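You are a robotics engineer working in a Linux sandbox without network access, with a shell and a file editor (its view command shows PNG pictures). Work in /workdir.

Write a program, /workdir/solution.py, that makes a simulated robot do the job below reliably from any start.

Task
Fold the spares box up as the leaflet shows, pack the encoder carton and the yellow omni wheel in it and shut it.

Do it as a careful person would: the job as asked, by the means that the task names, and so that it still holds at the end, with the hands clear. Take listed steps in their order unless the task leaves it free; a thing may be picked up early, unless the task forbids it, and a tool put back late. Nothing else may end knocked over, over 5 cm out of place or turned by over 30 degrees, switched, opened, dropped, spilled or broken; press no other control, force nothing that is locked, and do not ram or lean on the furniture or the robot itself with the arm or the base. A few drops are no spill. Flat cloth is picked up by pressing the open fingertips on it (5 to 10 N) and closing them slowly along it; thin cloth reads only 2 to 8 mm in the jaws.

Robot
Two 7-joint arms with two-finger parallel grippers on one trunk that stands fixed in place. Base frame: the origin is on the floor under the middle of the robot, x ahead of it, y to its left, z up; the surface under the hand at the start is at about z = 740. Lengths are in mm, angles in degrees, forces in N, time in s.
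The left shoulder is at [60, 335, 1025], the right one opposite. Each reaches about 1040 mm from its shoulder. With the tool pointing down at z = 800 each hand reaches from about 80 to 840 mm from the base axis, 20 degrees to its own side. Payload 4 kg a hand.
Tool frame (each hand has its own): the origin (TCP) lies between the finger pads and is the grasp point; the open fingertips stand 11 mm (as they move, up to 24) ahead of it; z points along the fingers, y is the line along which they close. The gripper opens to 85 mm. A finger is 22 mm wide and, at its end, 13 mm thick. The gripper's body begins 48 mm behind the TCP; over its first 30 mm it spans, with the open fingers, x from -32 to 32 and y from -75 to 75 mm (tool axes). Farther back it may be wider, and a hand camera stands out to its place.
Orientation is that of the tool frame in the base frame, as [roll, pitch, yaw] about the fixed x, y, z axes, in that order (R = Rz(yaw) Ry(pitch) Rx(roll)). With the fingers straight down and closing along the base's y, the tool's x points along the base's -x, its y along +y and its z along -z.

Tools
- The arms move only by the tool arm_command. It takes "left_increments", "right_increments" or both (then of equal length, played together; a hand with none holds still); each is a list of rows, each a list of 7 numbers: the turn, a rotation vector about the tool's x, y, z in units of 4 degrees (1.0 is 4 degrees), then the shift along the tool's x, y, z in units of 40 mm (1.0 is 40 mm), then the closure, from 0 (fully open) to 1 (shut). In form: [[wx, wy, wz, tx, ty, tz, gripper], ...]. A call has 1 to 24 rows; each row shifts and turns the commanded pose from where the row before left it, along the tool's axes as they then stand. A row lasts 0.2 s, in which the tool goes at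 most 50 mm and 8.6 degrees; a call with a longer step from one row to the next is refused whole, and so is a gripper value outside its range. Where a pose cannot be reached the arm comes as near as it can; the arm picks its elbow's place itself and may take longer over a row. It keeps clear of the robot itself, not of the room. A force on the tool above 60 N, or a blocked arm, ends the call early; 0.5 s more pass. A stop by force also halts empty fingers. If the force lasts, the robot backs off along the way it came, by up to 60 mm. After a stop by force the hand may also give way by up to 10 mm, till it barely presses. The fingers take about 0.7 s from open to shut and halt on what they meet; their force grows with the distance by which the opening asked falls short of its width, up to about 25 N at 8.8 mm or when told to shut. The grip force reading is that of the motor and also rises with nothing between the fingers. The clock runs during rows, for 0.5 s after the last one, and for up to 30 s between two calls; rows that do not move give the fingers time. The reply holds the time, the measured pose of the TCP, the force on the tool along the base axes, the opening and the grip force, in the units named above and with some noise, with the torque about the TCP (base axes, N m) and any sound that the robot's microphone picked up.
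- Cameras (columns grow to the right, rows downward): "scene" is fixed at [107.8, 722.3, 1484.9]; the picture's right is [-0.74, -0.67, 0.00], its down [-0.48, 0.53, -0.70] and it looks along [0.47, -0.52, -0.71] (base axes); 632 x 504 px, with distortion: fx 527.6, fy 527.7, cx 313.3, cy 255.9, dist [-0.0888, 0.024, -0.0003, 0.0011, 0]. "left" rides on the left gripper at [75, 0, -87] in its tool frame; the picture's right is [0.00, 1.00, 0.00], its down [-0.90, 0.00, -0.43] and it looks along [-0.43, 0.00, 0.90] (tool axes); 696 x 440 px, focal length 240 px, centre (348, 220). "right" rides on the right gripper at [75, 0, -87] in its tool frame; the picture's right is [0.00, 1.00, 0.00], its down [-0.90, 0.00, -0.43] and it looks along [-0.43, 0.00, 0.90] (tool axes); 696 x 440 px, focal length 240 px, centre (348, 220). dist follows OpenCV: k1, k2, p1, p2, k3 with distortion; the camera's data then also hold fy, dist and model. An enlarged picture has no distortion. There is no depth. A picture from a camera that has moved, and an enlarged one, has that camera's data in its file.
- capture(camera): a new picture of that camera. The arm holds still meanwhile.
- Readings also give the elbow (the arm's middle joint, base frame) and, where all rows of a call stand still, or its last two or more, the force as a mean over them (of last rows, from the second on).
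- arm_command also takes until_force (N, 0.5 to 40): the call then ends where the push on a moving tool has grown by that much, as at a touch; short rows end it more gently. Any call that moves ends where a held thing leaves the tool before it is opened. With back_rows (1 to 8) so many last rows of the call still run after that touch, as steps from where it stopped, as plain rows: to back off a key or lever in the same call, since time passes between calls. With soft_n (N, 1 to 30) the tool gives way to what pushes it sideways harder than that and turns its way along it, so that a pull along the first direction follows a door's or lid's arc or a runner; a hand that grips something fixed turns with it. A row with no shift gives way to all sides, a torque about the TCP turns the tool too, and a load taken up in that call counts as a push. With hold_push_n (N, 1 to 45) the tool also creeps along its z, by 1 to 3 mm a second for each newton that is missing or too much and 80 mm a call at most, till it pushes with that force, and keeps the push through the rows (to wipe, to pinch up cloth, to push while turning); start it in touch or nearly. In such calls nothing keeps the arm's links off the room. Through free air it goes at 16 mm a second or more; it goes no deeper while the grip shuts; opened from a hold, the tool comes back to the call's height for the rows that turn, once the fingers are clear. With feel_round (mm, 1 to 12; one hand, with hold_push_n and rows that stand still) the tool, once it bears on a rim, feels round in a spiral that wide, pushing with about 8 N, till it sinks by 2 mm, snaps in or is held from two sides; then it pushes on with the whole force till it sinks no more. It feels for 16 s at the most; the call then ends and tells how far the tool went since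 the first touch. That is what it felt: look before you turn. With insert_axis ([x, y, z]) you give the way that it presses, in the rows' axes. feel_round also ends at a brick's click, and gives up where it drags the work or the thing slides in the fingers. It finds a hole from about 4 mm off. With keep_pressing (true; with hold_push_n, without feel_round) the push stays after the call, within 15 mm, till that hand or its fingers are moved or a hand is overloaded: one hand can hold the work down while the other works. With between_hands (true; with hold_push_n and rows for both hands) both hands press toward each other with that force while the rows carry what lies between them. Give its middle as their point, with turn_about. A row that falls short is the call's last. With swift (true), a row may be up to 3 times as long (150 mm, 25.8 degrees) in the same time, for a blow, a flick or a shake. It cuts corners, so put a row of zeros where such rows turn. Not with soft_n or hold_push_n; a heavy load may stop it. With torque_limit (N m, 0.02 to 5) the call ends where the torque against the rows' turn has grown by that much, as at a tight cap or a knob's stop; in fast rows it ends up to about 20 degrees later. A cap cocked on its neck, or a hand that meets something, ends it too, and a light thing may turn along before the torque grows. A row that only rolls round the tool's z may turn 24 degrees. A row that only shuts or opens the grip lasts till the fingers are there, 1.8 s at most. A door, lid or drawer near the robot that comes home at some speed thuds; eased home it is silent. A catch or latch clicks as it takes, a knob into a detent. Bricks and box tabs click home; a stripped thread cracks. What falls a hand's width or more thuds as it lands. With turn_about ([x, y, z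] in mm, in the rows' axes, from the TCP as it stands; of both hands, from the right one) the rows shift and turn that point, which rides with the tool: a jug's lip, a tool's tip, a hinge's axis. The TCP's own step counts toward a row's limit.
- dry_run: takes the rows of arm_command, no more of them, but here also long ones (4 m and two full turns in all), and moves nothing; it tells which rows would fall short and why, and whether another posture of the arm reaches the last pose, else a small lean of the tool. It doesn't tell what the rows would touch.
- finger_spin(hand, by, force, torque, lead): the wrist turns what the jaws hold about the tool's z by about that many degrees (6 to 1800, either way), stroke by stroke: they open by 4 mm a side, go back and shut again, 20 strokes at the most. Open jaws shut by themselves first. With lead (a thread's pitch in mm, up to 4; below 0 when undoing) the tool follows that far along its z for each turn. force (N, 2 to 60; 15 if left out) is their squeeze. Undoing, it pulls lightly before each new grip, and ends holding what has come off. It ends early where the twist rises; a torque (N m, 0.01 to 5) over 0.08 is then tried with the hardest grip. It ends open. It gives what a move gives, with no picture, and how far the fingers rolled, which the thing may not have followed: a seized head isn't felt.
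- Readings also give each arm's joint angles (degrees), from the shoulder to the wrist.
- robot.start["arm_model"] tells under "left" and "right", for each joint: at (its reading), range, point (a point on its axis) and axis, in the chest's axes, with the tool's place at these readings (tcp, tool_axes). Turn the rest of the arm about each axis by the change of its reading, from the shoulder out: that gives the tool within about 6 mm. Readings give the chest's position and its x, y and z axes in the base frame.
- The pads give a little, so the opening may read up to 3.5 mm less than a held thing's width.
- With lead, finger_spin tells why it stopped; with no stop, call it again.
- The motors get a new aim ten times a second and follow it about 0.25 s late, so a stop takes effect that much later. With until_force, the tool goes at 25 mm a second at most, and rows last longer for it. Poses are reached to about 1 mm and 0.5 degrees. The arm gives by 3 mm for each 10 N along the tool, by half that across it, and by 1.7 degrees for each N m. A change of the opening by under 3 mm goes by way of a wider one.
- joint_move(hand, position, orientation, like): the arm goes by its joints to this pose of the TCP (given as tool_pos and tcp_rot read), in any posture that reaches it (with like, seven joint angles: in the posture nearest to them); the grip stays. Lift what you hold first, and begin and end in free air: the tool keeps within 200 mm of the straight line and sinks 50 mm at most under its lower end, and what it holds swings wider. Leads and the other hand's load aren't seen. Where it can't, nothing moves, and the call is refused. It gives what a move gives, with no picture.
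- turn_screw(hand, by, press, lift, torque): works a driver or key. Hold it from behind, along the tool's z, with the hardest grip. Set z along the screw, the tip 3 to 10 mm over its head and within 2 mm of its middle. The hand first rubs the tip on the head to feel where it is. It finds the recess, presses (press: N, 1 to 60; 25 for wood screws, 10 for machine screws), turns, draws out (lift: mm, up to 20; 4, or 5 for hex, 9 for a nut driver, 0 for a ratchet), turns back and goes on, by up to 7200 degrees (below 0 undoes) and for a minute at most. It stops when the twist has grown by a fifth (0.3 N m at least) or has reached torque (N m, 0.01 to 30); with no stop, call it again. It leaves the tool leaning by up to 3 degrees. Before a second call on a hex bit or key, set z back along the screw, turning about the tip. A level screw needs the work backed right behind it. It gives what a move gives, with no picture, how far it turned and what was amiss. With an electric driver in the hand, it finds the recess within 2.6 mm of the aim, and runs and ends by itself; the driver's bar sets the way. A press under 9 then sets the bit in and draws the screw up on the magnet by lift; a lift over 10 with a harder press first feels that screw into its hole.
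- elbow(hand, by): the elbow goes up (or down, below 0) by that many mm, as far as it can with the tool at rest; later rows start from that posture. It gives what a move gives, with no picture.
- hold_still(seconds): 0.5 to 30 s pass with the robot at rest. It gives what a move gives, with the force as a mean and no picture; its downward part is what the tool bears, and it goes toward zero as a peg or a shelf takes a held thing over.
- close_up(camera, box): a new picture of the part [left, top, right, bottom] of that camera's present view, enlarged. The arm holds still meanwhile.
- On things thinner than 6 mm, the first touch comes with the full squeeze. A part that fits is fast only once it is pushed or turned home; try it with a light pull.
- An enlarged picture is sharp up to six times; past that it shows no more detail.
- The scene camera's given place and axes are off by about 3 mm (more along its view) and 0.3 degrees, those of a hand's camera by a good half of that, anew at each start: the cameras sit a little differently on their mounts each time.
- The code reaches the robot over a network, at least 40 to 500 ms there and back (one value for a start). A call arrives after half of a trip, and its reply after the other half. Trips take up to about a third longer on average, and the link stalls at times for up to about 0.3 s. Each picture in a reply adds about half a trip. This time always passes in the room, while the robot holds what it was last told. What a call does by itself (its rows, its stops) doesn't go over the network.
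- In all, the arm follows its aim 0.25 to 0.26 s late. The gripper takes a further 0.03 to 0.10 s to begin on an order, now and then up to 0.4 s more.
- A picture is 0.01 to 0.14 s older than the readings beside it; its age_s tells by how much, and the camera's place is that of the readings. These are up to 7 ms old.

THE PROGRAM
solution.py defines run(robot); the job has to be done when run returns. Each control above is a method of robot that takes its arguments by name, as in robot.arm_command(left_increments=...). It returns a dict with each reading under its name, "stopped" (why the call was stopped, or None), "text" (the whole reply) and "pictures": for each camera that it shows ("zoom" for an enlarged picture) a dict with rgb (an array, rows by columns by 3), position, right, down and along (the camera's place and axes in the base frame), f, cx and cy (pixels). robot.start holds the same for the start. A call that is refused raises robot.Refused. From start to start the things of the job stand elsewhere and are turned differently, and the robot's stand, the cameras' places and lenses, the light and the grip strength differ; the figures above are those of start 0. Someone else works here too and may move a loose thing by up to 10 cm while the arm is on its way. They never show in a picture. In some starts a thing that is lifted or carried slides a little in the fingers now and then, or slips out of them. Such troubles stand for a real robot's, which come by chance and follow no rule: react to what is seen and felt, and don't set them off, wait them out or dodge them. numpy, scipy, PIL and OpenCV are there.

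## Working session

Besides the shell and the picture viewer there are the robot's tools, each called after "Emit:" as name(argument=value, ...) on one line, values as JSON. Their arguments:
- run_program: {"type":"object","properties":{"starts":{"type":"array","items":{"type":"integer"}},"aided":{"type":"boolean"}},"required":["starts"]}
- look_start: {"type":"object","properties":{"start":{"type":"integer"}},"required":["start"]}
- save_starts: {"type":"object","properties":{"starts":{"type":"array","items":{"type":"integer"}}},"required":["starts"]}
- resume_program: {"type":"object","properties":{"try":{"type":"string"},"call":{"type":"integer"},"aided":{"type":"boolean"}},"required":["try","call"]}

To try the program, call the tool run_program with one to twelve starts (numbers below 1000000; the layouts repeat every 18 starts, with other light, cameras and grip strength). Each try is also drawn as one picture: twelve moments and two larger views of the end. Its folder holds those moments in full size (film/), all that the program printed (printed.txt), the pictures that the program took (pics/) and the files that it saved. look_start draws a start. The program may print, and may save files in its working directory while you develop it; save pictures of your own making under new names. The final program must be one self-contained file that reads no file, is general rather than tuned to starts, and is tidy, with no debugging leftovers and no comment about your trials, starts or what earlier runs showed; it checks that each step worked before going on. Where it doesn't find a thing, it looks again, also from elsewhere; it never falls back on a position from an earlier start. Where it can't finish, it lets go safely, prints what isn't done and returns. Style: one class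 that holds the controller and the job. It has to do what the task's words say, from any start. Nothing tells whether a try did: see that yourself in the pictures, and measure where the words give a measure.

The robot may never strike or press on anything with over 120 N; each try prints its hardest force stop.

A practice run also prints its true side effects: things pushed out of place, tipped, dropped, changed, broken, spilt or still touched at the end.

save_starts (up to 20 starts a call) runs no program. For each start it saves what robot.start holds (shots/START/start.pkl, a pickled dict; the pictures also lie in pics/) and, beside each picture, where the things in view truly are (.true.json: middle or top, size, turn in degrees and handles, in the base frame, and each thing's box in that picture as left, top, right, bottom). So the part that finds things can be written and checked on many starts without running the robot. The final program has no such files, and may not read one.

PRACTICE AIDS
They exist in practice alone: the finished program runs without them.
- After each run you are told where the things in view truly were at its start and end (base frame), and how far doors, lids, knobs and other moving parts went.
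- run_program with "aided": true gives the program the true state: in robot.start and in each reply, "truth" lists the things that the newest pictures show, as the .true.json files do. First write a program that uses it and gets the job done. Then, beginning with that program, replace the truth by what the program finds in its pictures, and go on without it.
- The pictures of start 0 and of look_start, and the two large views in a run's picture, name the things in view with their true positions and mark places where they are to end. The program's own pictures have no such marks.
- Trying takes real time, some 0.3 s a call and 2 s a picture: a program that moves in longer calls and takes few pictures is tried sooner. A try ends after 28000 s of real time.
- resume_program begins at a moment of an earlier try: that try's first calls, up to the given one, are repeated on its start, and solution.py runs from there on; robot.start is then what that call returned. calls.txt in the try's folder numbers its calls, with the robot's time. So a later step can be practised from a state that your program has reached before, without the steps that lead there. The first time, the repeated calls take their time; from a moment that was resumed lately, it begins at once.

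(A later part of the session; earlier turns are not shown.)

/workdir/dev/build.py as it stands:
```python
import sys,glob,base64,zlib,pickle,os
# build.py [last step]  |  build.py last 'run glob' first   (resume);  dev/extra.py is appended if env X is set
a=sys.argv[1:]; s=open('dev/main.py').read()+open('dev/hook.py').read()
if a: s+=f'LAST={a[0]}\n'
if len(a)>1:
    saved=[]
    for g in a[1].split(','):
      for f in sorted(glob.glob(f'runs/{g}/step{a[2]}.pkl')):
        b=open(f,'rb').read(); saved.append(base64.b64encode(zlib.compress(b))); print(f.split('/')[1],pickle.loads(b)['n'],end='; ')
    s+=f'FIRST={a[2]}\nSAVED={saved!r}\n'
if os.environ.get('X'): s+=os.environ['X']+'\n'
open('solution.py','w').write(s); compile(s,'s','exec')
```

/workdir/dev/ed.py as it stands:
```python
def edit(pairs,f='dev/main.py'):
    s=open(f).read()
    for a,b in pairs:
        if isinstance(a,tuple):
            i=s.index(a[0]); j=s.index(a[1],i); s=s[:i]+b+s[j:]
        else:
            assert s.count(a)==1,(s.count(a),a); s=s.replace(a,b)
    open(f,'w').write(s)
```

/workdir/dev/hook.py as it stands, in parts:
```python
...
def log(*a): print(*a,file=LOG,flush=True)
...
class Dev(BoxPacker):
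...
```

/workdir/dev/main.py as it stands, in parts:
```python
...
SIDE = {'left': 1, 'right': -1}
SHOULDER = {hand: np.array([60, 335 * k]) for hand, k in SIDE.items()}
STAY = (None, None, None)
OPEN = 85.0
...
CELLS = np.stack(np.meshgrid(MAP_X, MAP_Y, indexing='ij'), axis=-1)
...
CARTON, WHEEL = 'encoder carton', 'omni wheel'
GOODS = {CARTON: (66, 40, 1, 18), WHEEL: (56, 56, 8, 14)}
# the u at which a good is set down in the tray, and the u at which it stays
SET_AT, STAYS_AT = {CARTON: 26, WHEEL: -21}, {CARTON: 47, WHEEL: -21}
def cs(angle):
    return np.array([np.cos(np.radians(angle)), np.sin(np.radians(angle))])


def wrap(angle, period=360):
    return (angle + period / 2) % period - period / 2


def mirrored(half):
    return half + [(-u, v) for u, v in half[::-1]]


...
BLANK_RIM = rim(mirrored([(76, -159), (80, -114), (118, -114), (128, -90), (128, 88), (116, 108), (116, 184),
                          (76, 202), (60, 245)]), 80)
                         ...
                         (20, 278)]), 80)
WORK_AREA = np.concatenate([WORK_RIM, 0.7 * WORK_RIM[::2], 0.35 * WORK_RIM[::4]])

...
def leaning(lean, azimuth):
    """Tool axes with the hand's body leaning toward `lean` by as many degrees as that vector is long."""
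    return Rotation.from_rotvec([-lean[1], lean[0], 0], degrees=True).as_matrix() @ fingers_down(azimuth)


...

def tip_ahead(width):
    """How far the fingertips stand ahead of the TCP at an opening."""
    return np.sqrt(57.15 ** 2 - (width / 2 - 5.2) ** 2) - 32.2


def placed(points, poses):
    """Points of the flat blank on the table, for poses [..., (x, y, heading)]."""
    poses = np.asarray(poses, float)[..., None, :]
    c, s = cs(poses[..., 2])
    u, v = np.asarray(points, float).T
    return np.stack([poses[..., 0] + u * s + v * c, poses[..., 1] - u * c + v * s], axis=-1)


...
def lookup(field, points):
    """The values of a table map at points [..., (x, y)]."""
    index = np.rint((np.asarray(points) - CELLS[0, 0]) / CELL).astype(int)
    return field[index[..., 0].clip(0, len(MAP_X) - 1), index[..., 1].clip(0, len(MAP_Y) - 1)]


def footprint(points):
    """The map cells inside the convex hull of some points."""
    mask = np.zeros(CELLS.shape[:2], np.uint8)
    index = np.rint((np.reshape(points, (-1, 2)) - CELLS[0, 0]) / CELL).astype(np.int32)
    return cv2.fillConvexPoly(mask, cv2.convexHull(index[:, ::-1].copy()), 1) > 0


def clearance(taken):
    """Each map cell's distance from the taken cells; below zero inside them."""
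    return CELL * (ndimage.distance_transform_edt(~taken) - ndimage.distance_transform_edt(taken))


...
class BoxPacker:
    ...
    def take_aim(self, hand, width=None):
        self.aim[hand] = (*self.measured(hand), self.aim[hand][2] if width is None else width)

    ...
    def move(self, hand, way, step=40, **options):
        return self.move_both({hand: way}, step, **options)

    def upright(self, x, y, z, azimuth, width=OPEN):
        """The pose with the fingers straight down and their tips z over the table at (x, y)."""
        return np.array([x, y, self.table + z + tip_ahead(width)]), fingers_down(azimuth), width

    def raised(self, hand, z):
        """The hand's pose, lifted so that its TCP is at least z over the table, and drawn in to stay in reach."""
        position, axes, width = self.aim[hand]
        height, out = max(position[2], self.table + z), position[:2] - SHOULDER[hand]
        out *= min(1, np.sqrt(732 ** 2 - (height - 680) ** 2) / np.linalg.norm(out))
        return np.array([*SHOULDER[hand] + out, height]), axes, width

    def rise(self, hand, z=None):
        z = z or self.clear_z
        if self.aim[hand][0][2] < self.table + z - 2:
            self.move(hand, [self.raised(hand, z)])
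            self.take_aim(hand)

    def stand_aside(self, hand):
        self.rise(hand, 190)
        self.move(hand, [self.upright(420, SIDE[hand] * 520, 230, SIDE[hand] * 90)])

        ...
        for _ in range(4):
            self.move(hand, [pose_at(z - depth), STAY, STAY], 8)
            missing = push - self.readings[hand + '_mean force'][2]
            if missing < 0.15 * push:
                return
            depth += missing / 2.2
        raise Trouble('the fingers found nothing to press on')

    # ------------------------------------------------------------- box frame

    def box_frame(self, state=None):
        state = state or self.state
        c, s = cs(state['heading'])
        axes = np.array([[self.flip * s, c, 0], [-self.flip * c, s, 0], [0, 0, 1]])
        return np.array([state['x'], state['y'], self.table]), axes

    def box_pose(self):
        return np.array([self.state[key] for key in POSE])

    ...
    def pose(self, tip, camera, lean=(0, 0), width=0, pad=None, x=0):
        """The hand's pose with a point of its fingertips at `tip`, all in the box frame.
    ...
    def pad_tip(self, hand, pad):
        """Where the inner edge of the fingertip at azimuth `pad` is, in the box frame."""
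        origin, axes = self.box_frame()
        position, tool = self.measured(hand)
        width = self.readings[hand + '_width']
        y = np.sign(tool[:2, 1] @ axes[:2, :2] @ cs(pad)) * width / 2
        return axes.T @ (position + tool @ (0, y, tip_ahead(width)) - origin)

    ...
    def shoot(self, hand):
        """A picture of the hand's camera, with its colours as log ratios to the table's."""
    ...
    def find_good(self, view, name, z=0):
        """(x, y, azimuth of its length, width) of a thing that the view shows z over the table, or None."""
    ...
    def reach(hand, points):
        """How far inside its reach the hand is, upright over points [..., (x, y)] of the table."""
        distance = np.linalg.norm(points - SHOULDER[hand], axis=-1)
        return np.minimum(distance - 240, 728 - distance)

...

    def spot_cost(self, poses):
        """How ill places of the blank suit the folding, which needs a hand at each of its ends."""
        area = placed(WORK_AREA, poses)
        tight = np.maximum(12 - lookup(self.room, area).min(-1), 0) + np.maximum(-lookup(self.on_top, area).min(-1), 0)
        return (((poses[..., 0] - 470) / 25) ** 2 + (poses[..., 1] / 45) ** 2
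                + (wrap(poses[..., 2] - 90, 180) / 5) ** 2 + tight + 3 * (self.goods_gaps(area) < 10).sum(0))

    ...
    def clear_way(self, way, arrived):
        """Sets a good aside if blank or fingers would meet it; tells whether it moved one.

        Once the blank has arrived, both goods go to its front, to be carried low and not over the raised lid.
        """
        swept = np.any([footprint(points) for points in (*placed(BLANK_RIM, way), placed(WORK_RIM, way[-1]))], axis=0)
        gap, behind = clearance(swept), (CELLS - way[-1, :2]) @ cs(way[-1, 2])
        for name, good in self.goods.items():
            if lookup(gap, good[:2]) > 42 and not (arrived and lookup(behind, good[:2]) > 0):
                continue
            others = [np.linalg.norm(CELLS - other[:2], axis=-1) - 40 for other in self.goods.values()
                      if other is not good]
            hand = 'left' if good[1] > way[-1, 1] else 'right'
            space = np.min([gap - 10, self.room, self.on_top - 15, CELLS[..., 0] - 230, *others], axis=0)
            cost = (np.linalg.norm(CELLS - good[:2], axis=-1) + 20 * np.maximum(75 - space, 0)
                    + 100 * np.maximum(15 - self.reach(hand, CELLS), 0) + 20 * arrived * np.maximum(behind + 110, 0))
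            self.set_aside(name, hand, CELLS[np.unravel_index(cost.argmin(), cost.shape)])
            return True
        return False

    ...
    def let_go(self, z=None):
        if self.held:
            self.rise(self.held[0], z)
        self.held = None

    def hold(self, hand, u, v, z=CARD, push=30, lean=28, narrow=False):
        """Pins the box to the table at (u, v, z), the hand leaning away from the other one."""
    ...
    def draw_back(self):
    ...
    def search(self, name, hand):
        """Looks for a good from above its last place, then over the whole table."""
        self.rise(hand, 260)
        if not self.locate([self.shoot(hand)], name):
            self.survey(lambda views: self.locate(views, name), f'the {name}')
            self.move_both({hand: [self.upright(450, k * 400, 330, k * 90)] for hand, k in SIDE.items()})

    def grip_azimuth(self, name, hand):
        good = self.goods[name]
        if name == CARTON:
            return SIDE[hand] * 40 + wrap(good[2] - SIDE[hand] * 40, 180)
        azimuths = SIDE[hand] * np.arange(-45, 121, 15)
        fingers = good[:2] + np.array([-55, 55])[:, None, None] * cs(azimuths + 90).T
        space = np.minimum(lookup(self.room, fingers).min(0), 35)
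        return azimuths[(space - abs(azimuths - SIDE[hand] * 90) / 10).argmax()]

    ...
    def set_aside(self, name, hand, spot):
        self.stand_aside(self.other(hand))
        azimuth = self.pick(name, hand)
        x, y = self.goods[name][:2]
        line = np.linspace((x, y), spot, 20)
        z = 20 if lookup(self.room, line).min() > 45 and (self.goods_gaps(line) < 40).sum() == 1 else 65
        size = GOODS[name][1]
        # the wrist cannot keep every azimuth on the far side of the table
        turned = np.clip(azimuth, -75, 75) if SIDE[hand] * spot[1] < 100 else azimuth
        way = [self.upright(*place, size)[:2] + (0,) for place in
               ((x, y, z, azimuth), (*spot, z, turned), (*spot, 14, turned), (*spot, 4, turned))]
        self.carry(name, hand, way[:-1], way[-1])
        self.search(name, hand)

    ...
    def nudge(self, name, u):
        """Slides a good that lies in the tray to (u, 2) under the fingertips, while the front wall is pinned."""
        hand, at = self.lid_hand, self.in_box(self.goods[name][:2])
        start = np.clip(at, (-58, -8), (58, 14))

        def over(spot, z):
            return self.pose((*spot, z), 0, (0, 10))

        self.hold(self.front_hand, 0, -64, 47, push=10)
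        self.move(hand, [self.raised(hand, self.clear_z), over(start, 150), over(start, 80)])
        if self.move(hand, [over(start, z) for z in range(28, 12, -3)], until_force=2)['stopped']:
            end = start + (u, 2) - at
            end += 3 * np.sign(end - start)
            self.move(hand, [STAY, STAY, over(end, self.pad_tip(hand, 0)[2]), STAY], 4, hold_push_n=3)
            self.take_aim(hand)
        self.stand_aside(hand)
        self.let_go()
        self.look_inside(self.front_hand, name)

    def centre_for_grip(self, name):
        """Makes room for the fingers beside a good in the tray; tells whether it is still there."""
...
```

View /workdir/runs/076_start104/pics/259_right.png

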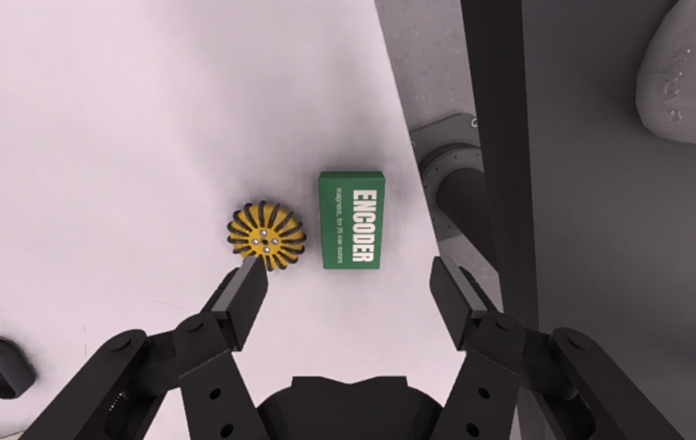

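```bash
cd /workdir && grep -l "TROUBLE moved" runs/0[5-7]*/log.txt; python3 - <<'E'
import re,glob,numpy as np
# how often was a good found far from where the program last had it, in logged runs
n=0
for f in sorted(glob.glob('runs/0[5-7]*/log.txt')):
    last={}
    for l in open(f):
        m=re.match(r'(\d+) (encoder carton|omni wheel) .*\(\[([-\d.]+), ([-\d.]+), ([-\d.]+)\]',l)
        if m: last.setdefault(m[2],[]).append((int(m[1]),float(m[3]),float(m[4])))
    for k,v in last.items():
        for a,b in zip(v,v[1:]):
            if b[0]-a[0]<=2 and np.hypot(a[1]-b[1],a[2]-b[2])<1: print(f,k,a,b)
E
```

```text
runs/061_start3/log.txt
runs/062_start3/log.txt
runs/072_start75/log.txt
runs/050_start9/log.txt omni wheel (24, 376.0, -270.0) (24, 376.0, -270.0)
runs/052_start0/log.txt omni wheel (24, 621.0, -188.0) (24, 621.0, -188.0)
runs/052_start1/log.txt omni wheel (24, 370.0, -330.0) (24, 370.0, -330.0)
runs/052_start2/log.txt encoder carton (24, 365.0, 325.0) (24, 365.0, 325.0)
runs/052_start4/log.txt omni wheel (24, 409.0, -267.0) (24, 409.0, -267.0)
runs/052_start5/log.txt encoder carton (24, 392.0, 359.0) (24, 392.0, 359.0)
runs/052_start5/log.txt omni wheel (38, 371.0, -260.0) (38, 371.0, -260.0)
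runs/053_start2/log.txt encoder carton (24, 365.0, 325.0) (24, 365.0, 325.0)
runs/053_start4/log.txt omni wheel (24, 410.0, -267.0) (24, 410.0, -267.0)
runs/054_start0/log.txt omni wheel (24, 620.0, -187.0) (24, 620.0, -187.0)
runs/054_start1/log.txt omni wheel (24, 371.0, -330.0) (24, 371.0, -330.0)
runs/054_start1/log.txt encoder carton (199, 378.0, 253.0) (201, 378.0, 253.0)
runs/054_start2/log.txt encoder carton (24, 366.0, 324.0) (24, 366.0, 324.0)
runs/054_start2/log.txt encoder carton (220, 376.0, 287.0) (222, 376.0, 287.0)
runs/054_start4/log.txt omni wheel (24, 409.0, -267.0) (24, 409.0, -267.0)
runs/054_start5/log.txt encoder carton (24, 391.0, 359.0) (24, 391.0, 359.0)
runs/054_start5/log.txt omni wheel (38, 373.0, -264.0) (38, 373.0, -264.0)
runs/055_start0/log.txt omni wheel (24, 621.0, -187.0) (24, 621.0, -187.0)
runs/055_start1/log.txt encoder carton (24, 376.0, 326.0) (24, 376.0, 326.0)
runs/055_start18/log.txt omni wheel (24, 616.0, -188.0) (24, 616.0, -188.0)
runs/057_start11/log.txt encoder carton (24, 490.0, 278.0) (24, 490.0, 278.0)
runs/057_start14/log.txt encoder carton (24, 632.0, 292.0) (24, 632.0, 292.0)
runs/057_start7/log.txt omni wheel (24, 525.0, -308.0) (24, 525.0, -308.0)
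runs/057_start8/log.txt encoder carton (13, 376.0, 83.0) (15, 376.0, 83.0)
runs/057_start8/log.txt encoder carton (26, 419.0, 270.0) (26, 419.0, 270.0)
runs/057_start9/log.txt omni wheel (24, 376.0, -270.0) (24, 376.0, -270.0)
runs/059_start11/log.txt encoder carton (24, 489.0, 277.0) (24, 489.0, 277.0)
runs/060_start0/log.txt omni wheel (24, 619.0, -177.0) (24, 619.0, -177.0)
runs/060_start1/log.txt encoder carton (24, 374.0, 326.0) (24, 374.0, 326.0)
runs/061_start0/log.txt omni wheel (24, 619.0, -171.0) (24, 619.0, -171.0)
runs/063_start36/log.txt omni wheel (24, 616.0, -173.0) (24, 616.0, -173.0)
runs/063_start36/log.txt encoder carton (249, 501.0, 283.0) (251, 501.0, 283.0)
runs/063_start36/log.txt encoder carton (291, 509.0, 37.0) (293, 509.0, 37.0)
runs/063_start37/log.txt omni wheel (24, 371.0, -337.0) (24, 371.0, -337.0)
runs/063_start38/log.txt encoder carton (24, 567.0, 325.0) (24, 567.0, 325.0)
runs/063_start40/log.txt omni wheel (24, 410.0, -264.0) (24, 410.0, -264.0)
runs/063_start40/log.txt encoder carton (196, 456.0, 354.0) (198, 456.0, 354.0)
runs/063_start41/log.txt encoder carton (24, 399.0, 360.0) (24, 399.0, 360.0)
runs/063_start41/log.txt omni wheel (38, 371.0, -258.0) (38, 371.0, -258.0)
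runs/063_start44/log.txt encoder carton (24, 420.0, 263.0) (24, 420.0, 263.0)
runs/063_start45/log.txt encoder carton (24, 605.0, 313.0) (24, 605.0, 313.0)
runs/063_start45/log.txt encoder carton (205, 562.0, 348.0) (207, 562.0, 348.0)
runs/063_start47/log.txt encoder carton (24, 490.0, 274.0) (24, 490.0, 274.0)
runs/064_start49/log.txt encoder carton (23, 321.0, 317.0) (23, 321.0, 317.0)
runs/064_start50/log.txt encoder carton (23, 618.0, 293.0) (23, 618.0, 293.0)
runs/064_start50/log.txt encoder carton (55, 309.0, -217.0) (55, 309.0, -217.0)
runs/064_start51/log.txt omni wheel (34, 321.0, 276.0) (34, 321.0, 276.0)
runs/064_start52/log.txt encoder carton (34, 426.0, -238.0) (34, 426.0, -238.0)
runs/064_start53/log.txt encoder carton (33, 306.0, -215.0) (33, 306.0, -215.0)
runs/064_start54/log.txt omni wheel (23, 614.0, -176.0) (23, 614.0, -176.0)
runs/064_start54/log.txt encoder carton (109, 369.0, -255.0) (109, 369.0, -255.0)
runs/064_start57/log.txt omni wheel (45, 316.0, 286.0) (45, 316.0, 286.0)
runs/064_start61/log.txt omni wheel (23, 470.0, -269.0) (23, 470.0, -269.0)
runs/064_start61/log.txt encoder carton (65, 436.0, -200.0) (65, 436.0, -200.0)
runs/065_start49/log.txt encoder carton (43, 416.0, -258.0) (43, 416.0, -258.0)
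runs/065_start55/log.txt omni wheel (23, 371.0, -335.0) (23, 371.0, -335.0)
runs/065_start55/log.txt omni wheel (93, 353.0, 311.0) (93, 353.0, 311.0)
runs/065_start56/log.txt encoder carton (23, 375.0, 331.0) (23, 375.0, 331.0)
runs/065_start56/log.txt encoder carton (65, 376.0, -259.0) (65, 376.0, -259.0)
runs/065_start58/log.txt omni wheel (23, 411.0, -270.0) (23, 411.0, -270.0)
runs/065_start58/log.txt encoder carton (47, 350.0, -190.0) (47, 350.0, -190.0)
runs/065_start59/log.txt encoder carton (23, 389.0, 362.0) (23, 389.0, 362.0)
runs/065_start59/log.txt encoder carton (69, 458.0, -254.0) (69, 458.0, -254.0)
runs/065_start59/log.txt omni wheel (36, 370.0, -256.0) (36, 370.0, -256.0)
runs/065_start60/log.txt encoder carton (98, 411.0, -286.0) (98, 411.0, -286.0)
runs/065_start62/log.txt encoder carton (23, 424.0, 264.0) (23, 424.0, 264.0)
runs/065_start62/log.txt omni wheel (66, 388.0, 188.0) (66, 388.0, 188.0)
runs/065_start64/log.txt omni wheel (34, 419.0, 261.0) (34, 419.0, 261.0)
runs/065_start64/log.txt encoder carton (199, 594.0, 394.0) (201, 594.0, 394.0)
runs/066_start66/log.txt encoder carton (35, 315.0, -236.0) (35, 315.0, -236.0)
runs/066_start66/log.txt encoder carton (211, 487.0, -148.0) (213, 487.0, -148.0)
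runs/066_start66/log.txt omni wheel (242, 420.0, -157.0) (244, 420.0, -157.0)
runs/066_start66/log.txt omni wheel (244, 420.0, -157.0) (244, 420.0, -157.0)
runs/066_start69/log.txt omni wheel (34, 325.0, 282.0) (34, 325.0, 282.0)
runs/066_start69/log.txt encoder carton (211, 508.0, 53.0) (213, 508.0, 53.0)
runs/066_start69/log.txt encoder carton (238, 514.0, 42.0) (240, 514.0, 42.0)
runs/066_start69/log.txt encoder carton (240, 514.0, 42.0) (240, 514.0, 42.0)
runs/066_start69/log.txt encoder carton (240, 514.0, 42.0) (242, 514.0, 42.0)
runs/066_start69/log.txt encoder carton (250, 508.0, 154.0) (252, 508.0, 154.0)
runs/066_start70/log.txt encoder carton (33, 425.0, -242.0) (33, 425.0, -242.0)
runs/066_start70/log.txt encoder carton (209, 526.0, -51.0) (211, 526.0, -51.0)
runs/066_start70/log.txt encoder carton (211, 526.0, -51.0) (211, 526.0, -51.0)
runs/066_start70/log.txt encoder carton (211, 526.0, -51.0) (213, 526.0, -51.0)
runs/066_start70/log.txt encoder carton (213, 526.0, -51.0) (215, 526.0, -51.0)
runs/066_start71/log.txt encoder carton (32, 306.0, -207.0) (32, 306.0, -207.0)
runs/067_start66/log.txt encoder carton (24, 466.0, 302.0) (26, 466.0, 302.0)
runs/067_start66/log.txt encoder carton (37, 316.0, -233.0) (37, 316.0, -233.0)
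runs/067_start66/log.txt encoder carton (212, 489.0, -204.0) (214, 489.0, -204.0)
runs/067_start66/log.txt encoder carton (235, 491.0, -202.0) (237, 491.0, -202.0)
runs/067_start66/log.txt encoder carton (258, 493.0, -163.0) (260, 493.0, -163.0)
runs/067_start66/log.txt encoder carton (260, 493.0, -163.0) (260, 493.0, -163.0)
runs/067_start66/log.txt encoder carton (263, 493.0, -163.0) (265, 493.0, -163.0)
runs/067_start66/log.txt omni wheel (294, 439.0, -190.0) (296, 439.0, -190.0)
runs/067_start66/log.txt omni wheel (317, 429.0, -158.0) (319, 429.0, -158.0)
runs/067_start69/log.txt omni wheel (33, 313.0, 168.0) (33, 313.0, 168.0)
runs/067_start69/log.txt omni wheel (289, 459.0, 151.0) (291, 459.0, 151.0)
runs/067_start69/log.txt omni wheel (312, 462.0, 123.0) (314, 462.0, 123.0)
runs/067_start69/log.txt encoder carton (207, 520.0, 158.0) (209, 520.0, 158.0)
runs/067_start69/log.txt encoder carton (230, 521.0, 141.0) (232, 521.0, 141.0)
runs/067_start69/log.txt encoder carton (253, 522.0, 123.0) (255, 522.0, 123.0)
runs/067_start69/log.txt encoder carton (255, 522.0, 123.0) (255, 522.0, 123.0)
runs/067_start69/log.txt encoder carton (258, 522.0, 123.0) (260, 522.0, 123.0)
runs/067_start70/log.txt encoder carton (33, 423.0, -243.0) (33, 423.0, -243.0)
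runs/067_start70/log.txt encoder carton (207, 527.0, -170.0) (209, 527.0, -170.0)
runs/067_start70/log.txt encoder carton (230, 528.0, -164.0) (232, 528.0, -164.0)
runs/067_start70/log.txt encoder carton (253, 530.0, -118.0) (255, 530.0, -118.0)
runs/067_start70/log.txt encoder carton (255, 530.0, -118.0) (255, 530.0, -118.0)
runs/067_start70/log.txt omni wheel (288, 482.0, -164.0) (290, 482.0, -164.0)
runs/067_start70/log.txt omni wheel (311, 458.0, -119.0) (313, 458.0, -119.0)
runs/067_start70/log.txt omni wheel (313, 458.0, -119.0) (313, 458.0, -119.0)
runs/067_start71/log.txt encoder carton (32, 304.0, -212.0) (32, 304.0, -212.0)
runs/067_start71/log.txt encoder carton (211, 497.0, -183.0) (213, 497.0, -183.0)
runs/067_start71/log.txt encoder carton (234, 497.0, -180.0) (236, 497.0, -180.0)
runs/067_start71/log.txt encoder carton (257, 495.0, -129.0) (259, 495.0, -129.0)
runs/067_start71/log.txt encoder carton (259, 495.0, -129.0) (259, 495.0, -129.0)
runs/067_start71/log.txt encoder carton (262, 530.0, -216.0) (264, 530.0, -216.0)
runs/067_start71/log.txt omni wheel (293, 443.0, -184.0) (295, 443.0, -184.0)
runs/067_start71/log.txt omni wheel (316, 442.0, -153.0) (318, 442.0, -153.0)
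runs/068_start66/log.txt encoder carton (32, 315.0, -233.0) (32, 315.0, -233.0)
runs/068_start66/log.txt encoder carton (196, 364.0, -216.0) (198, 364.0, -216.0)
runs/068_start66/log.txt encoder carton (211, 488.0, -146.0) (213, 488.0, -146.0)
runs/068_start69/log.txt omni wheel (33, 312.0, 164.0) (33, 312.0, 164.0)
runs/068_start69/log.txt omni wheel (294, 462.0, -13.0) (296, 462.0, -13.0)
runs/068_start69/log.txt omni wheel (306, 462.0, -13.0) (308, 462.0, -13.0)
runs/068_start69/log.txt omni wheel (318, 462.0, -13.0) (320, 462.0, -13.0)
runs/068_start69/log.txt omni wheel (330, 462.0, -13.0) (332, 462.0, -13.0)
runs/068_start69/log.txt omni wheel (342, 462.0, -13.0) (344, 462.0, -13.0)
runs/068_start69/log.txt omni wheel (354, 462.0, -13.0) (356, 462.0, -13.0)
runs/068_start69/log.txt omni wheel (366, 462.0, -13.0) (368, 462.0, -13.0)
runs/068_start69/log.txt omni wheel (378, 462.0, -13.0) (380, 462.0, -13.0)
runs/068_start69/log.txt omni wheel (394, 462.0, -13.0) (396, 462.0, -13.0)
runs/068_start69/log.txt omni wheel (406, 462.0, -13.0) (408, 462.0, -13.0)
runs/068_start69/log.txt omni wheel (418, 462.0, -13.0) (420, 462.0, -13.0)
runs/068_start69/log.txt omni wheel (430, 462.0, -13.0) (432, 462.0, -13.0)
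runs/068_start69/log.txt omni wheel (442, 462.0, -13.0) (444, 462.0, -13.0)
runs/068_start69/log.txt omni wheel (454, 462.0, -13.0) (456, 462.0, -13.0)
runs/068_start69/log.txt omni wheel (466, 462.0, -13.0) (468, 462.0, -13.0)
runs/068_start69/log.txt omni wheel (478, 462.0, -13.0) (480, 462.0, -13.0)
runs/068_start69/log.txt omni wheel (494, 462.0, -13.0) (496, 462.0, -13.0)
runs/068_start69/log.txt omni wheel (506, 462.0, -13.0) (508, 462.0, -13.0)
runs/068_start69/log.txt omni wheel (518, 462.0, -13.0) (520, 462.0, -13.0)
runs/068_start69/log.txt omni wheel (530, 462.0, -13.0) (532, 462.0, -13.0)
runs/068_start69/log.txt omni wheel (542, 462.0, -13.0) (544, 462.0, -13.0)
runs/068_start69/log.txt omni wheel (554, 462.0, -13.0) (556, 462.0, -13.0)
runs/068_start69/log.txt omni wheel (566, 462.0, -13.0) (568, 462.0, -13.0)
runs/068_start69/log.txt omni wheel (578, 462.0, -13.0) (580, 462.0, -13.0)
runs/068_start70/log.txt encoder carton (33, 422.0, -243.0) (33, 422.0, -243.0)
runs/068_start70/log.txt encoder carton (222, 527.0, -114.0) (224, 527.0, -114.0)
runs/068_start70/log.txt encoder carton (224, 527.0, -114.0) (224, 527.0, -114.0)
runs/068_start70/log.txt omni wheel (298, 467.0, -7.0) (300, 467.0, -7.0)
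runs/068_start70/log.txt omni wheel (300, 467.0, -7.0) (300, 467.0, -7.0)
runs/068_start70/log.txt omni wheel (300, 467.0, -7.0) (302, 467.0, -7.0)
runs/068_start70/log.txt omni wheel (302, 467.0, -7.0) (304, 467.0, -7.0)
runs/068_start70/log.txt omni wheel (304, 467.0, -7.0) (304, 467.0, -7.0)
runs/068_start70/log.txt omni wheel (304, 467.0, -7.0) (306, 467.0, -7.0)
runs/068_start70/log.txt omni wheel (306, 467.0, -7.0) (308, 467.0, -7.0)
runs/068_start70/log.txt omni wheel (308, 467.0, -7.0) (308, 467.0, -7.0)
runs/068_start70/log.txt omni wheel (308, 467.0, -7.0) (310, 467.0, -7.0)
runs/068_start70/log.txt omni wheel (310, 467.0, -7.0) (312, 467.0, -7.0)
runs/068_start70/log.txt omni wheel (312, 467.0, -7.0) (312, 467.0, -7.0)
runs/068_start70/log.txt omni wheel (312, 467.0, -7.0) (314, 467.0, -7.0)
runs/068_start70/log.txt omni wheel (314, 467.0, -7.0) (316, 467.0, -7.0)
runs/068_start70/log.txt omni wheel (316, 467.0, -7.0) (316, 467.0, -7.0)
runs/068_start70/log.txt omni wheel (316, 467.0, -7.0) (318, 467.0, -7.0)
runs/068_start70/log.txt omni wheel (318, 467.0, -7.0) (320, 467.0, -7.0)
runs/068_start70/log.txt omni wheel (320, 467.0, -7.0) (320, 467.0, -7.0)
runs/068_start70/log.txt omni wheel (320, 467.0, -7.0) (322, 467.0, -7.0)
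runs/068_start70/log.txt omni wheel (322, 467.0, -7.0) (324, 467.0, -7.0)
runs/068_start70/log.txt omni wheel (324, 467.0, -7.0) (324, 467.0, -7.0)
runs/068_start70/log.txt omni wheel (324, 467.0, -7.0) (326, 467.0, -7.0)
runs/068_start70/log.txt omni wheel (326, 467.0, -7.0) (328, 467.0, -7.0)
runs/068_start70/log.txt omni wheel (328, 467.0, -7.0) (328, 467.0, -7.0)
runs/068_start70/log.txt omni wheel (334, 467.0, -7.0) (336, 467.0, -7.0)
runs/068_start70/log.txt omni wheel (336, 467.0, -7.0) (336, 467.0, -7.0)
runs/068_start70/log.txt omni wheel (336, 467.0, -7.0) (338, 467.0, -7.0)
runs/068_start70/log.txt omni wheel (338, 467.0, -7.0) (340, 467.0, -7.0)
runs/068_start70/log.txt omni wheel (340, 467.0, -7.0) (340, 467.0, -7.0)
runs/068_start70/log.txt omni wheel (340, 467.0, -7.0) (342, 467.0, -7.0)
runs/068_start70/log.txt omni wheel (342, 467.0, -7.0) (344, 467.0, -7.0)
runs/068_start70/log.txt omni wheel (344, 467.0, -7.0) (344, 467.0, -7.0)
runs/068_start70/log.txt omni wheel (344, 467.0, -7.0) (346, 467.0, -7.0)
runs/068_start70/log.txt omni wheel (346, 467.0, -7.0) (348, 467.0, -7.0)
runs/068_start70/log.txt omni wheel (348, 467.0, -7.0) (348, 467.0, -7.0)
runs/068_start70/log.txt omni wheel (348, 467.0, -7.0) (350, 467.0, -7.0)
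runs/068_start70/log.txt omni wheel (350, 467.0, -7.0) (352, 467.0, -7.0)
runs/068_start70/log.txt omni wheel (352, 467.0, -7.0) (352, 467.0, -7.0)
runs/068_start70/log.txt omni wheel (352, 467.0, -7.0) (354, 467.0, -7.0)
runs/068_start70/log.txt omni wheel (354, 467.0, -7.0) (356, 467.0, -7.0)
runs/068_start70/log.txt omni wheel (356, 467.0, -7.0) (356, 467.0, -7.0)
runs/068_start70/log.txt omni wheel (356, 467.0, -7.0) (358, 467.0, -7.0)
runs/068_start70/log.txt omni wheel (358, 467.0, -7.0) (360, 467.0, -7.0)
runs/068_start70/log.txt omni wheel (360, 467.0, -7.0) (360, 467.0, -7.0)
runs/068_start70/log.txt omni wheel (360, 467.0, -7.0) (362, 467.0, -7.0)
runs/068_start70/log.txt omni wheel (362, 467.0, -7.0) (364, 467.0, -7.0)
runs/068_start70/log.txt omni wheel (364, 467.0, -7.0) (364, 467.0, -7.0)
runs/068_start70/log.txt omni wheel (370, 467.0, -7.0) (372, 467.0, -7.0)
runs/068_start70/log.txt omni wheel (372, 467.0, -7.0) (372, 467.0, -7.0)
runs/068_start70/log.txt omni wheel (372, 467.0, -7.0) (374, 467.0, -7.0)
runs/068_start70/log.txt omni wheel (374, 467.0, -7.0) (376, 467.0, -7.0)
runs/068_start70/log.txt omni wheel (376, 467.0, -7.0) (376, 467.0, -7.0)
runs/068_start70/log.txt omni wheel (376, 467.0, -7.0) (378, 467.0, -7.0)
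runs/068_start70/log.txt omni wheel (378, 467.0, -7.0) (380, 467.0, -7.0)
runs/068_start70/log.txt omni wheel (380, 467.0, -7.0) (380, 467.0, -7.0)
runs/068_start70/log.txt omni wheel (380, 467.0, -7.0) (382, 467.0, -7.0)
runs/068_start70/log.txt omni wheel (382, 467.0, -7.0) (384, 467.0, -7.0)
runs/068_start70/log.txt omni wheel (384, 467.0, -7.0) (384, 467.0, -7.0)
runs/068_start70/log.txt omni wheel (384, 467.0, -7.0) (386, 467.0, -7.0)
runs/068_start70/log.txt omni wheel (386, 467.0, -7.0) (388, 467.0, -7.0)
runs/068_start70/log.txt omni wheel (388, 467.0, -7.0) (388, 467.0, -7.0)
runs/068_start70/log.txt omni wheel (388, 467.0, -7.0) (390, 467.0, -7.0)
runs/068_start70/log.txt omni wheel (390, 467.0, -7.0) (392, 467.0, -7.0)
runs/068_start70/log.txt omni wheel (392, 467.0, -7.0) (392, 467.0, -7.0)
runs/068_start70/log.txt omni wheel (392, 467.0, -7.0) (394, 467.0, -7.0)
runs/068_start70/log.txt omni wheel (394, 467.0, -7.0) (396, 467.0, -7.0)
runs/068_start70/log.txt omni wheel (396, 467.0, -7.0) (396, 467.0, -7.0)
runs/068_start70/log.txt omni wheel (396, 467.0, -7.0) (398, 467.0, -7.0)
runs/068_start70/log.txt omni wheel (398, 467.0, -7.0) (400, 467.0, -7.0)
runs/068_start70/log.txt omni wheel (400, 467.0, -7.0) (400, 467.0, -7.0)
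runs/068_start71/log.txt encoder carton (34, 304.0, -206.0) (34, 304.0, -206.0)
runs/068_start71/log.txt encoder carton (207, 502.0, -131.0) (209, 502.0, -131.0)
runs/068_start71/log.txt encoder carton (209, 502.0, -131.0) (209, 502.0, -131.0)
runs/068_start71/log.txt omni wheel (271, 448.0, -148.0) (273, 448.0, -148.0)
runs/069_start69/log.txt omni wheel (34, 314.0, 166.0) (34, 314.0, 166.0)
runs/069_start69/log.txt omni wheel (282, 453.0, -1.0) (284, 453.0, -1.0)
runs/069_start69/log.txt omni wheel (296, 453.0, -1.0) (298, 453.0, -1.0)
runs/069_start69/log.txt omni wheel (309, 453.0, -1.0) (311, 453.0, -1.0)
runs/069_start69/log.txt omni wheel (321, 453.0, -1.0) (323, 453.0, -1.0)
runs/069_start69/log.txt omni wheel (333, 453.0, -1.0) (335, 453.0, -1.0)
runs/069_start69/log.txt omni wheel (345, 453.0, -1.0) (347, 453.0, -1.0)
runs/069_start69/log.txt omni wheel (357, 453.0, -1.0) (359, 453.0, -1.0)
runs/069_start69/log.txt omni wheel (369, 453.0, -1.0) (371, 453.0, -1.0)
runs/069_start69/log.txt omni wheel (381, 453.0, -1.0) (383, 453.0, -1.0)
runs/069_start69/log.txt omni wheel (393, 453.0, -1.0) (395, 453.0, -1.0)
runs/069_start69/log.txt omni wheel (409, 453.0, -1.0) (411, 453.0, -1.0)
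runs/069_start69/log.txt omni wheel (421, 453.0, -1.0) (423, 453.0, -1.0)
runs/069_start69/log.txt omni wheel (433, 453.0, -1.0) (435, 453.0, -1.0)
runs/069_start69/log.txt omni wheel (445, 453.0, -1.0) (447, 453.0, -1.0)
runs/069_start69/log.txt omni wheel (457, 453.0, -1.0) (459, 453.0, -1.0)
runs/069_start69/log.txt omni wheel (469, 453.0, -1.0) (471, 453.0, -1.0)
runs/069_start69/log.txt omni wheel (481, 453.0, -1.0) (483, 453.0, -1.0)
runs/069_start69/log.txt omni wheel (493, 453.0, -1.0) (495, 453.0, -1.0)
runs/069_start70/log.txt encoder carton (33, 467.0, -248.0) (33, 467.0, -248.0)
runs/069_start71/log.txt encoder carton (32, 303.0, -206.0) (32, 303.0, -206.0)
runs/071_start49/log.txt encoder carton (41, 420.0, -250.0) (41, 420.0, -250.0)
runs/071_start55/log.txt omni wheel (23, 370.0, -339.0) (23, 370.0, -339.0)
runs/071_start55/log.txt omni wheel (107, 354.0, 313.0) (107, 354.0, 313.0)
runs/071_start56/log.txt encoder carton (23, 374.0, 331.0) (23, 374.0, 331.0)
runs/071_start56/log.txt encoder carton (65, 371.0, -259.0) (65, 371.0, -259.0)
runs/071_start59/log.txt encoder carton (23, 389.0, 361.0) (23, 389.0, 361.0)
runs/071_start59/log.txt encoder carton (69, 461.0, -255.0) (69, 461.0, -255.0)
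runs/071_start59/log.txt omni wheel (36, 370.0, -257.0) (36, 370.0, -257.0)
runs/071_start62/log.txt encoder carton (23, 425.0, 265.0) (23, 425.0, 265.0)
runs/071_start62/log.txt omni wheel (62, 390.0, 189.0) (62, 390.0, 189.0)
runs/071_start71/log.txt encoder carton (32, 301.0, -208.0) (32, 301.0, -208.0)
runs/072_start69/log.txt omni wheel (34, 325.0, 282.0) (34, 325.0, 282.0)
runs/072_start69/log.txt encoder carton (198, 328.0, 196.0) (200, 328.0, 196.0)
runs/072_start72/log.txt omni wheel (23, 615.0, -173.0) (23, 615.0, -173.0)
runs/072_start72/log.txt encoder carton (93, 482.0, 368.0) (93, 482.0, 368.0)
runs/072_start72/log.txt encoder carton (116, 371.0, -256.0) (116, 371.0, -256.0)
runs/072_start75/log.txt omni wheel (46, 319.0, 314.0) (46, 319.0, 314.0)
runs/072_start79/log.txt encoder carton (73, 435.0, -201.0) (73, 435.0, -201.0)
runs/073_start69/log.txt omni wheel (33, 323.0, 283.0) (33, 323.0, 283.0)
runs/073_start75/log.txt omni wheel (45, 325.0, 318.0) (45, 325.0, 318.0)
runs/073_start79/log.txt omni wheel (23, 469.0, -269.0) (23, 469.0, -269.0)
runs/073_start79/log.txt encoder carton (66, 436.0, -202.0) (66, 436.0, -202.0)
runs/074_start69/log.txt omni wheel (33, 324.0, 282.0) (33, 324.0, 282.0)
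runs/074_start69/log.txt omni wheel (226, 461.0, -44.0) (228, 461.0, -44.0)
runs/074_start75/log.txt omni wheel (46, 319.0, 313.0) (46, 319.0, 313.0)
runs/074_start75/log.txt omni wheel (265, 417.0, 1.0) (267, 417.0, 1.0)
runs/074_start75/log.txt encoder carton (234, 471.0, 294.0) (236, 471.0, 294.0)
runs/074_start79/log.txt omni wheel (23, 470.0, -269.0) (23, 470.0, -269.0)
runs/074_start79/log.txt omni wheel (255, 534.0, -5.0) (257, 534.0, -5.0)
runs/074_start79/log.txt encoder carton (56, 430.0, -204.0) (56, 430.0, -204.0)
runs/074_start79/log.txt encoder carton (334, 582.0, -16.0) (336, 582.0, -16.0)
runs/075_start69/log.txt omni wheel (33, 324.0, 283.0) (33, 324.0, 283.0)
runs/075_start69/log.txt omni wheel (224, 465.0, -45.0) (226, 465.0, -45.0)
runs/075_start69/log.txt omni wheel (238, 443.0, -49.0) (240, 443.0, -49.0)
runs/075_start69/log.txt encoder carton (281, 550.0, -52.0) (283, 550.0, -52.0)
runs/075_start69/log.txt encoder carton (283, 550.0, -52.0) (285, 550.0, -52.0)
runs/075_start75/log.txt omni wheel (46, 324.0, 329.0) (46, 324.0, 329.0)
runs/075_start75/log.txt omni wheel (257, 415.0, -1.0) (259, 415.0, -1.0)
runs/075_start75/log.txt omni wheel (271, 393.0, 3.0) (273, 393.0, 3.0)
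runs/075_start75/log.txt encoder carton (314, 499.0, -10.0) (316, 499.0, -10.0)
runs/075_start75/log.txt encoder carton (316, 499.0, -10.0) (318, 499.0, -10.0)
runs/075_start79/log.txt omni wheel (23, 468.0, -269.0) (23, 468.0, -269.0)
runs/075_start79/log.txt omni wheel (261, 527.0, -6.0) (263, 527.0, -6.0)
runs/075_start79/log.txt omni wheel (275, 505.0, 0.0) (277, 505.0, 0.0)
runs/075_start79/log.txt encoder carton (66, 434.0, -201.0) (66, 434.0, -201.0)
runs/075_start79/log.txt encoder carton (320, 614.0, 1.0) (322, 614.0, 1.0)
runs/075_start79/log.txt encoder carton (322, 614.0, 1.0) (324, 614.0, 1.0)
runs/077_start104/log.txt encoder carton (227, 452.0, -168.0) (229, 452.0, -168.0)
runs/077_start104/log.txt encoder carton (232, 452.0, -168.0) (234, 452.0, -168.0)
```

```bash
cd /workdir && cat > /tmp/e.py <<'E'
import sys; sys.path.insert(0,'dev')
from ed import edit
edit([
("""WORK_AREA = np""", """# what the box covers while its lid is raised
BOX_RIM = mirrored([(84, -60), (84, 190)])
WORK_AREA = np"""),
("""# the u at which a good is set down""","""# the u at which a good is set down"""),
("""def tip_ahead(width):""", '''def easy_azimuth(hand, spot):
    """The azimuth from which the wrist can go a quarter turn each way, with the hand over that spot."""
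    x, y = spot - SHOULDER[hand]
    return SIDE[hand] * min(40, 55 + SIDE[hand] * np.degrees(np.arctan2(y, x)))


def tip_ahead(width):'''),
("""    def raised(self, hand, z):""", '''    def reaching(self, hand, spot, z, azimuth, width=OPEN):
        """Like upright(), but the hand leans where the spot is too near to its shoulder or too far from it."""
        out = spot - SHOULDER[hand]
        distance = np.linalg.norm(out)
        axes = leaning(out / distance * (np.clip(distance, 250, 690) - distance) / 5.5, azimuth)
        return np.array([*spot, self.table + z]) - axes[:, 2] * tip_ahead(width), axes, width

    def raised(self, hand, z):'''),
("""    # ------------------------------------------------------------- box frame
""", '''    def slide(self, hand, pose_at, start, end):
        """Sets shut fingers lightly on a good's top and draws it along; pose_at takes a spot and a height."""
        self.move(hand, [pose_at(start, 80)])
        if self.move(hand, [pose_at(start, z) for z in range(28, 9, -3)], until_force=2)['stopped']:
            self.move(hand, [STAY, STAY, pose_at(end, self.pad_tip(hand, 0)[2]), STAY], 4, hold_push_n=3)
            self.take_aim(hand)
        self.rise(hand, 90)

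    # ------------------------------------------------------------- box frame
'''),
("""    def spot_cost(self, poses):""", '''    def free_space(self, name):
        """Each map cell's distance from all that stands on the table but that good; a flat blank counts less."""
        box = clearance(footprint(placed(BOX_RIM if self.bent else BLANK_RIM, self.box_pose()))) + 30 * (not self.bent)
        others = [np.linalg.norm(CELLS - good[:2], axis=-1) - 38 for key, good in self.goods.items() if key != name]
        return np.min([self.room, box, *others], axis=0)

    def spot_cost(self, poses):'''),
("""            others = [np.linalg.norm(CELLS - other[:2], axis=-1) - 40 for other in self.goods.values()
                      if other is not good]
""", ""),
("""np.min([gap - 10, self.room, self.on_top - 15, CELLS[..., 0] - 230, *others], axis=0)""",
 """np.min([gap - 10, self.free_space(name), self.on_top - 15, CELLS[..., 0] - 230], axis=0)"""),
(("    def grip_azimuth(self", "            if name == CARTON:\n                azimuth += wrap"), '''    def grip_azimuth(self, name, hand, inside):
        """The best azimuth for a grip, and whether the hand has the reach and the room for it."""
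        good = self.goods[name]
        middle = easy_azimuth(hand, good[:2])
        azimuths = middle + wrap((good[2:3] if name == CARTON else np.arange(0, 180, 15)) - middle, 180)
        fingers = good[:2] + np.array([-55, 55])[:, None, None] * cs(azimuths + 90).T
        space = lookup(self.free_space(name), fingers).min(0).clip(35 * inside, 35)
        best = (space - abs(azimuths - SIDE[hand] * 90) / 10).argmax()
        return azimuths[best], space[best] > 12 and self.reach(hand, good[:2]) > 5

    def slide_clear(self, name, hand):
        """Slides a good to the nearest spot of the table at which the hand can grip it freely."""
        start, space = self.goods[name][:2], self.free_space(name)
        lengths, angles = np.array(list(product(range(20, 161, 10), range(0, 360, 10)))).T
        lines = start + np.linspace(0, 1, 12)[:, None, None] * (lengths * cs(angles)).T
        ends = lines[-1]
        lacking = np.maximum([80 - lookup(space, ends), 45 - lookup(self.on_top, ends), 30 - self.reach(hand, ends)], 0)
        best = np.argmin(lengths + 10 * lacking.sum(0) + 20 * np.maximum(40 - lookup(space, lines), 0).mean(0))
        # the fingers are slimmest along the camera's azimuth
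        middle = easy_azimuth(hand, start)
        azimuth = middle + wrap(angles[best] - middle, 180)
        self.move(hand, [self.reaching(hand, start, self.clear_z - 20, azimuth, 0)])
        self.slide(hand, lambda spot, z: self.reaching(hand, spot, z, azimuth, 0), start, ends[best])
        self.goods[name][:2] = ends[best]

    def pick(self, name, hand, inside=False):
        """Grips a good, lifts it a little and returns the azimuth; inside the tray it only shows from above."""
        self.rise(hand)
        for attempt in range(10):
            inside = inside and self.centre_for_grip(name)
            spot = self.goods[name][:2].copy()
            azimuth, free = self.grip_azimuth(name, hand, inside)
            heights = (self.clear_z - 20, 55 if free else self.clear_z - 50)
            self.move(hand, [self.reaching(hand, spot, z, azimuth) for z in heights])
            found = self.goods[name] if inside else self.find_good(self.shoot(hand), name)
            if found is None:
                self.search(name, hand)
                continue
            self.goods[name] = found
            if np.linalg.norm(found[:2] - spot) > 15:
                continue
            if not free and attempt < 6:
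                self.slide_clear(name, hand)
                continue
'''),
("""        # the wrist cannot keep every azimuth on the far side of the table
        turned = np.clip(azimuth, -75, 75) if SIDE[hand] * spot[1] < 100 else azimuth
""", """        turned = np.clip(azimuth, *easy_azimuth(hand, spot) + np.array([-90, 90]))
"""),
(("""        start = np.clip(at, (-58, -8), (58, 14))""", """        self.stand_aside(hand)
        self.let_go()"""), """        start = np.clip(at, (-58, -8), (58, 14))
        shift = (u, 2) - at

        def over(spot, z):
            return self.pose((*spot, z), 0, (0, 10))

        self.hold(self.front_hand, 0, -64, 47, push=10)
        self.move(hand, [self.raised(hand, self.clear_z), over(start, 150)])
        self.slide(hand, over, start, start + shift + 3 * np.sign(shift))
"""),
("""under the fingertips, while the front wall is pinned.""", """while the front wall is pinned."""),
])
E
python3 /tmp/e.py && awk 'length>120' dev/main.py; sed -i 's/to (u, 2) while the front/to (u, 2), while the front/' dev/main.py
cat > dev/x_cramp.py <<'E'
def shove(s,name,to,tag):
    """dev only: put a good somewhere awkward and forget it"""
    old=s.goods[name].copy(); h='left' if (old[1]+to[1])/2>0 else 'right'
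    s.stand_aside(s.other(h)); s.rise(h); az=easy_azimuth(h,old[:2])
    d=to-old[:2]; az=az+wrap(np.degrees(np.arctan2(d[1],d[0]))-az,180)
    s.move(h,[s.reaching(h,old[:2],s.clear_z-20,az,0)])
    s.slide(h,lambda p,z:s.reaching(h,p,z,az,0),old[:2],to); s.rise(h,260); s.shoot(h)
    t=s.T.get(name) or s.T.get('yellow '+name); log(s.n,'SHOVED',tag,name,old[:2],'->',to,t['centre'],t['yaw'])
    if np.linalg.norm(d)>100: s.goods[name][:2]=to-d/np.linalg.norm(d)*90
    return h
def truth_xy(s,name): return np.array((s.T.get(name) or s.T.get('yellow '+name))['centre'][:2],float)
def _sc(s,name,h):
    a=s.goods[name].copy(); BoxPacker.slide_clear(s,name,h); log(s.n,'SLID',name,h,a[:2],'->',s.goods[name][:2])
Dev.slide_clear=_sc
def flat_tests(s):
    for name in GOODS:
        other=[n for n in GOODS if n!=name][0]
        for kind in ('shoulder','other'):
            g=s.goods[name].copy(); o=s.goods[other]; k=np.sign(g[1]); h='left' if k>0 else 'right'
            if kind=='shoulder':
                xs=np.arange(200,400,5.); ok=lookup(s.on_top,np.c_[xs,np.full(len(xs),k*335)])>30; to=np.array([xs[ok][0],k*335])
                if np.linalg.norm(np.linspace(g[:2],to,30)-o[:2],axis=1).min()<72: log('skip',name,kind); continue
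            else:
                d=g[:2]-o[:2]; to=o[:2]+d/np.linalg.norm(d)*66
                if np.sign(o[1])!=k: log('skip',name,kind); continue
            h=shove(s,name,to,kind); before=truth_xy(s,other)
            try: s.set_aside(name,h,g[:2]); log(s.n,'RESULT',name,kind,'off',truth_xy(s,name)-g[:2],'other moved',truth_xy(s,other)-before)
            except Trouble as t: log('TROUBLE',name,kind,t); s.draw_back()
flat_tests.__name__='fold_sides'
Dev.fold_sides=flat_tests
E
X="$(cat dev/x_cramp.py)" python3 dev/build.py 2
```

```text
(no output)
```

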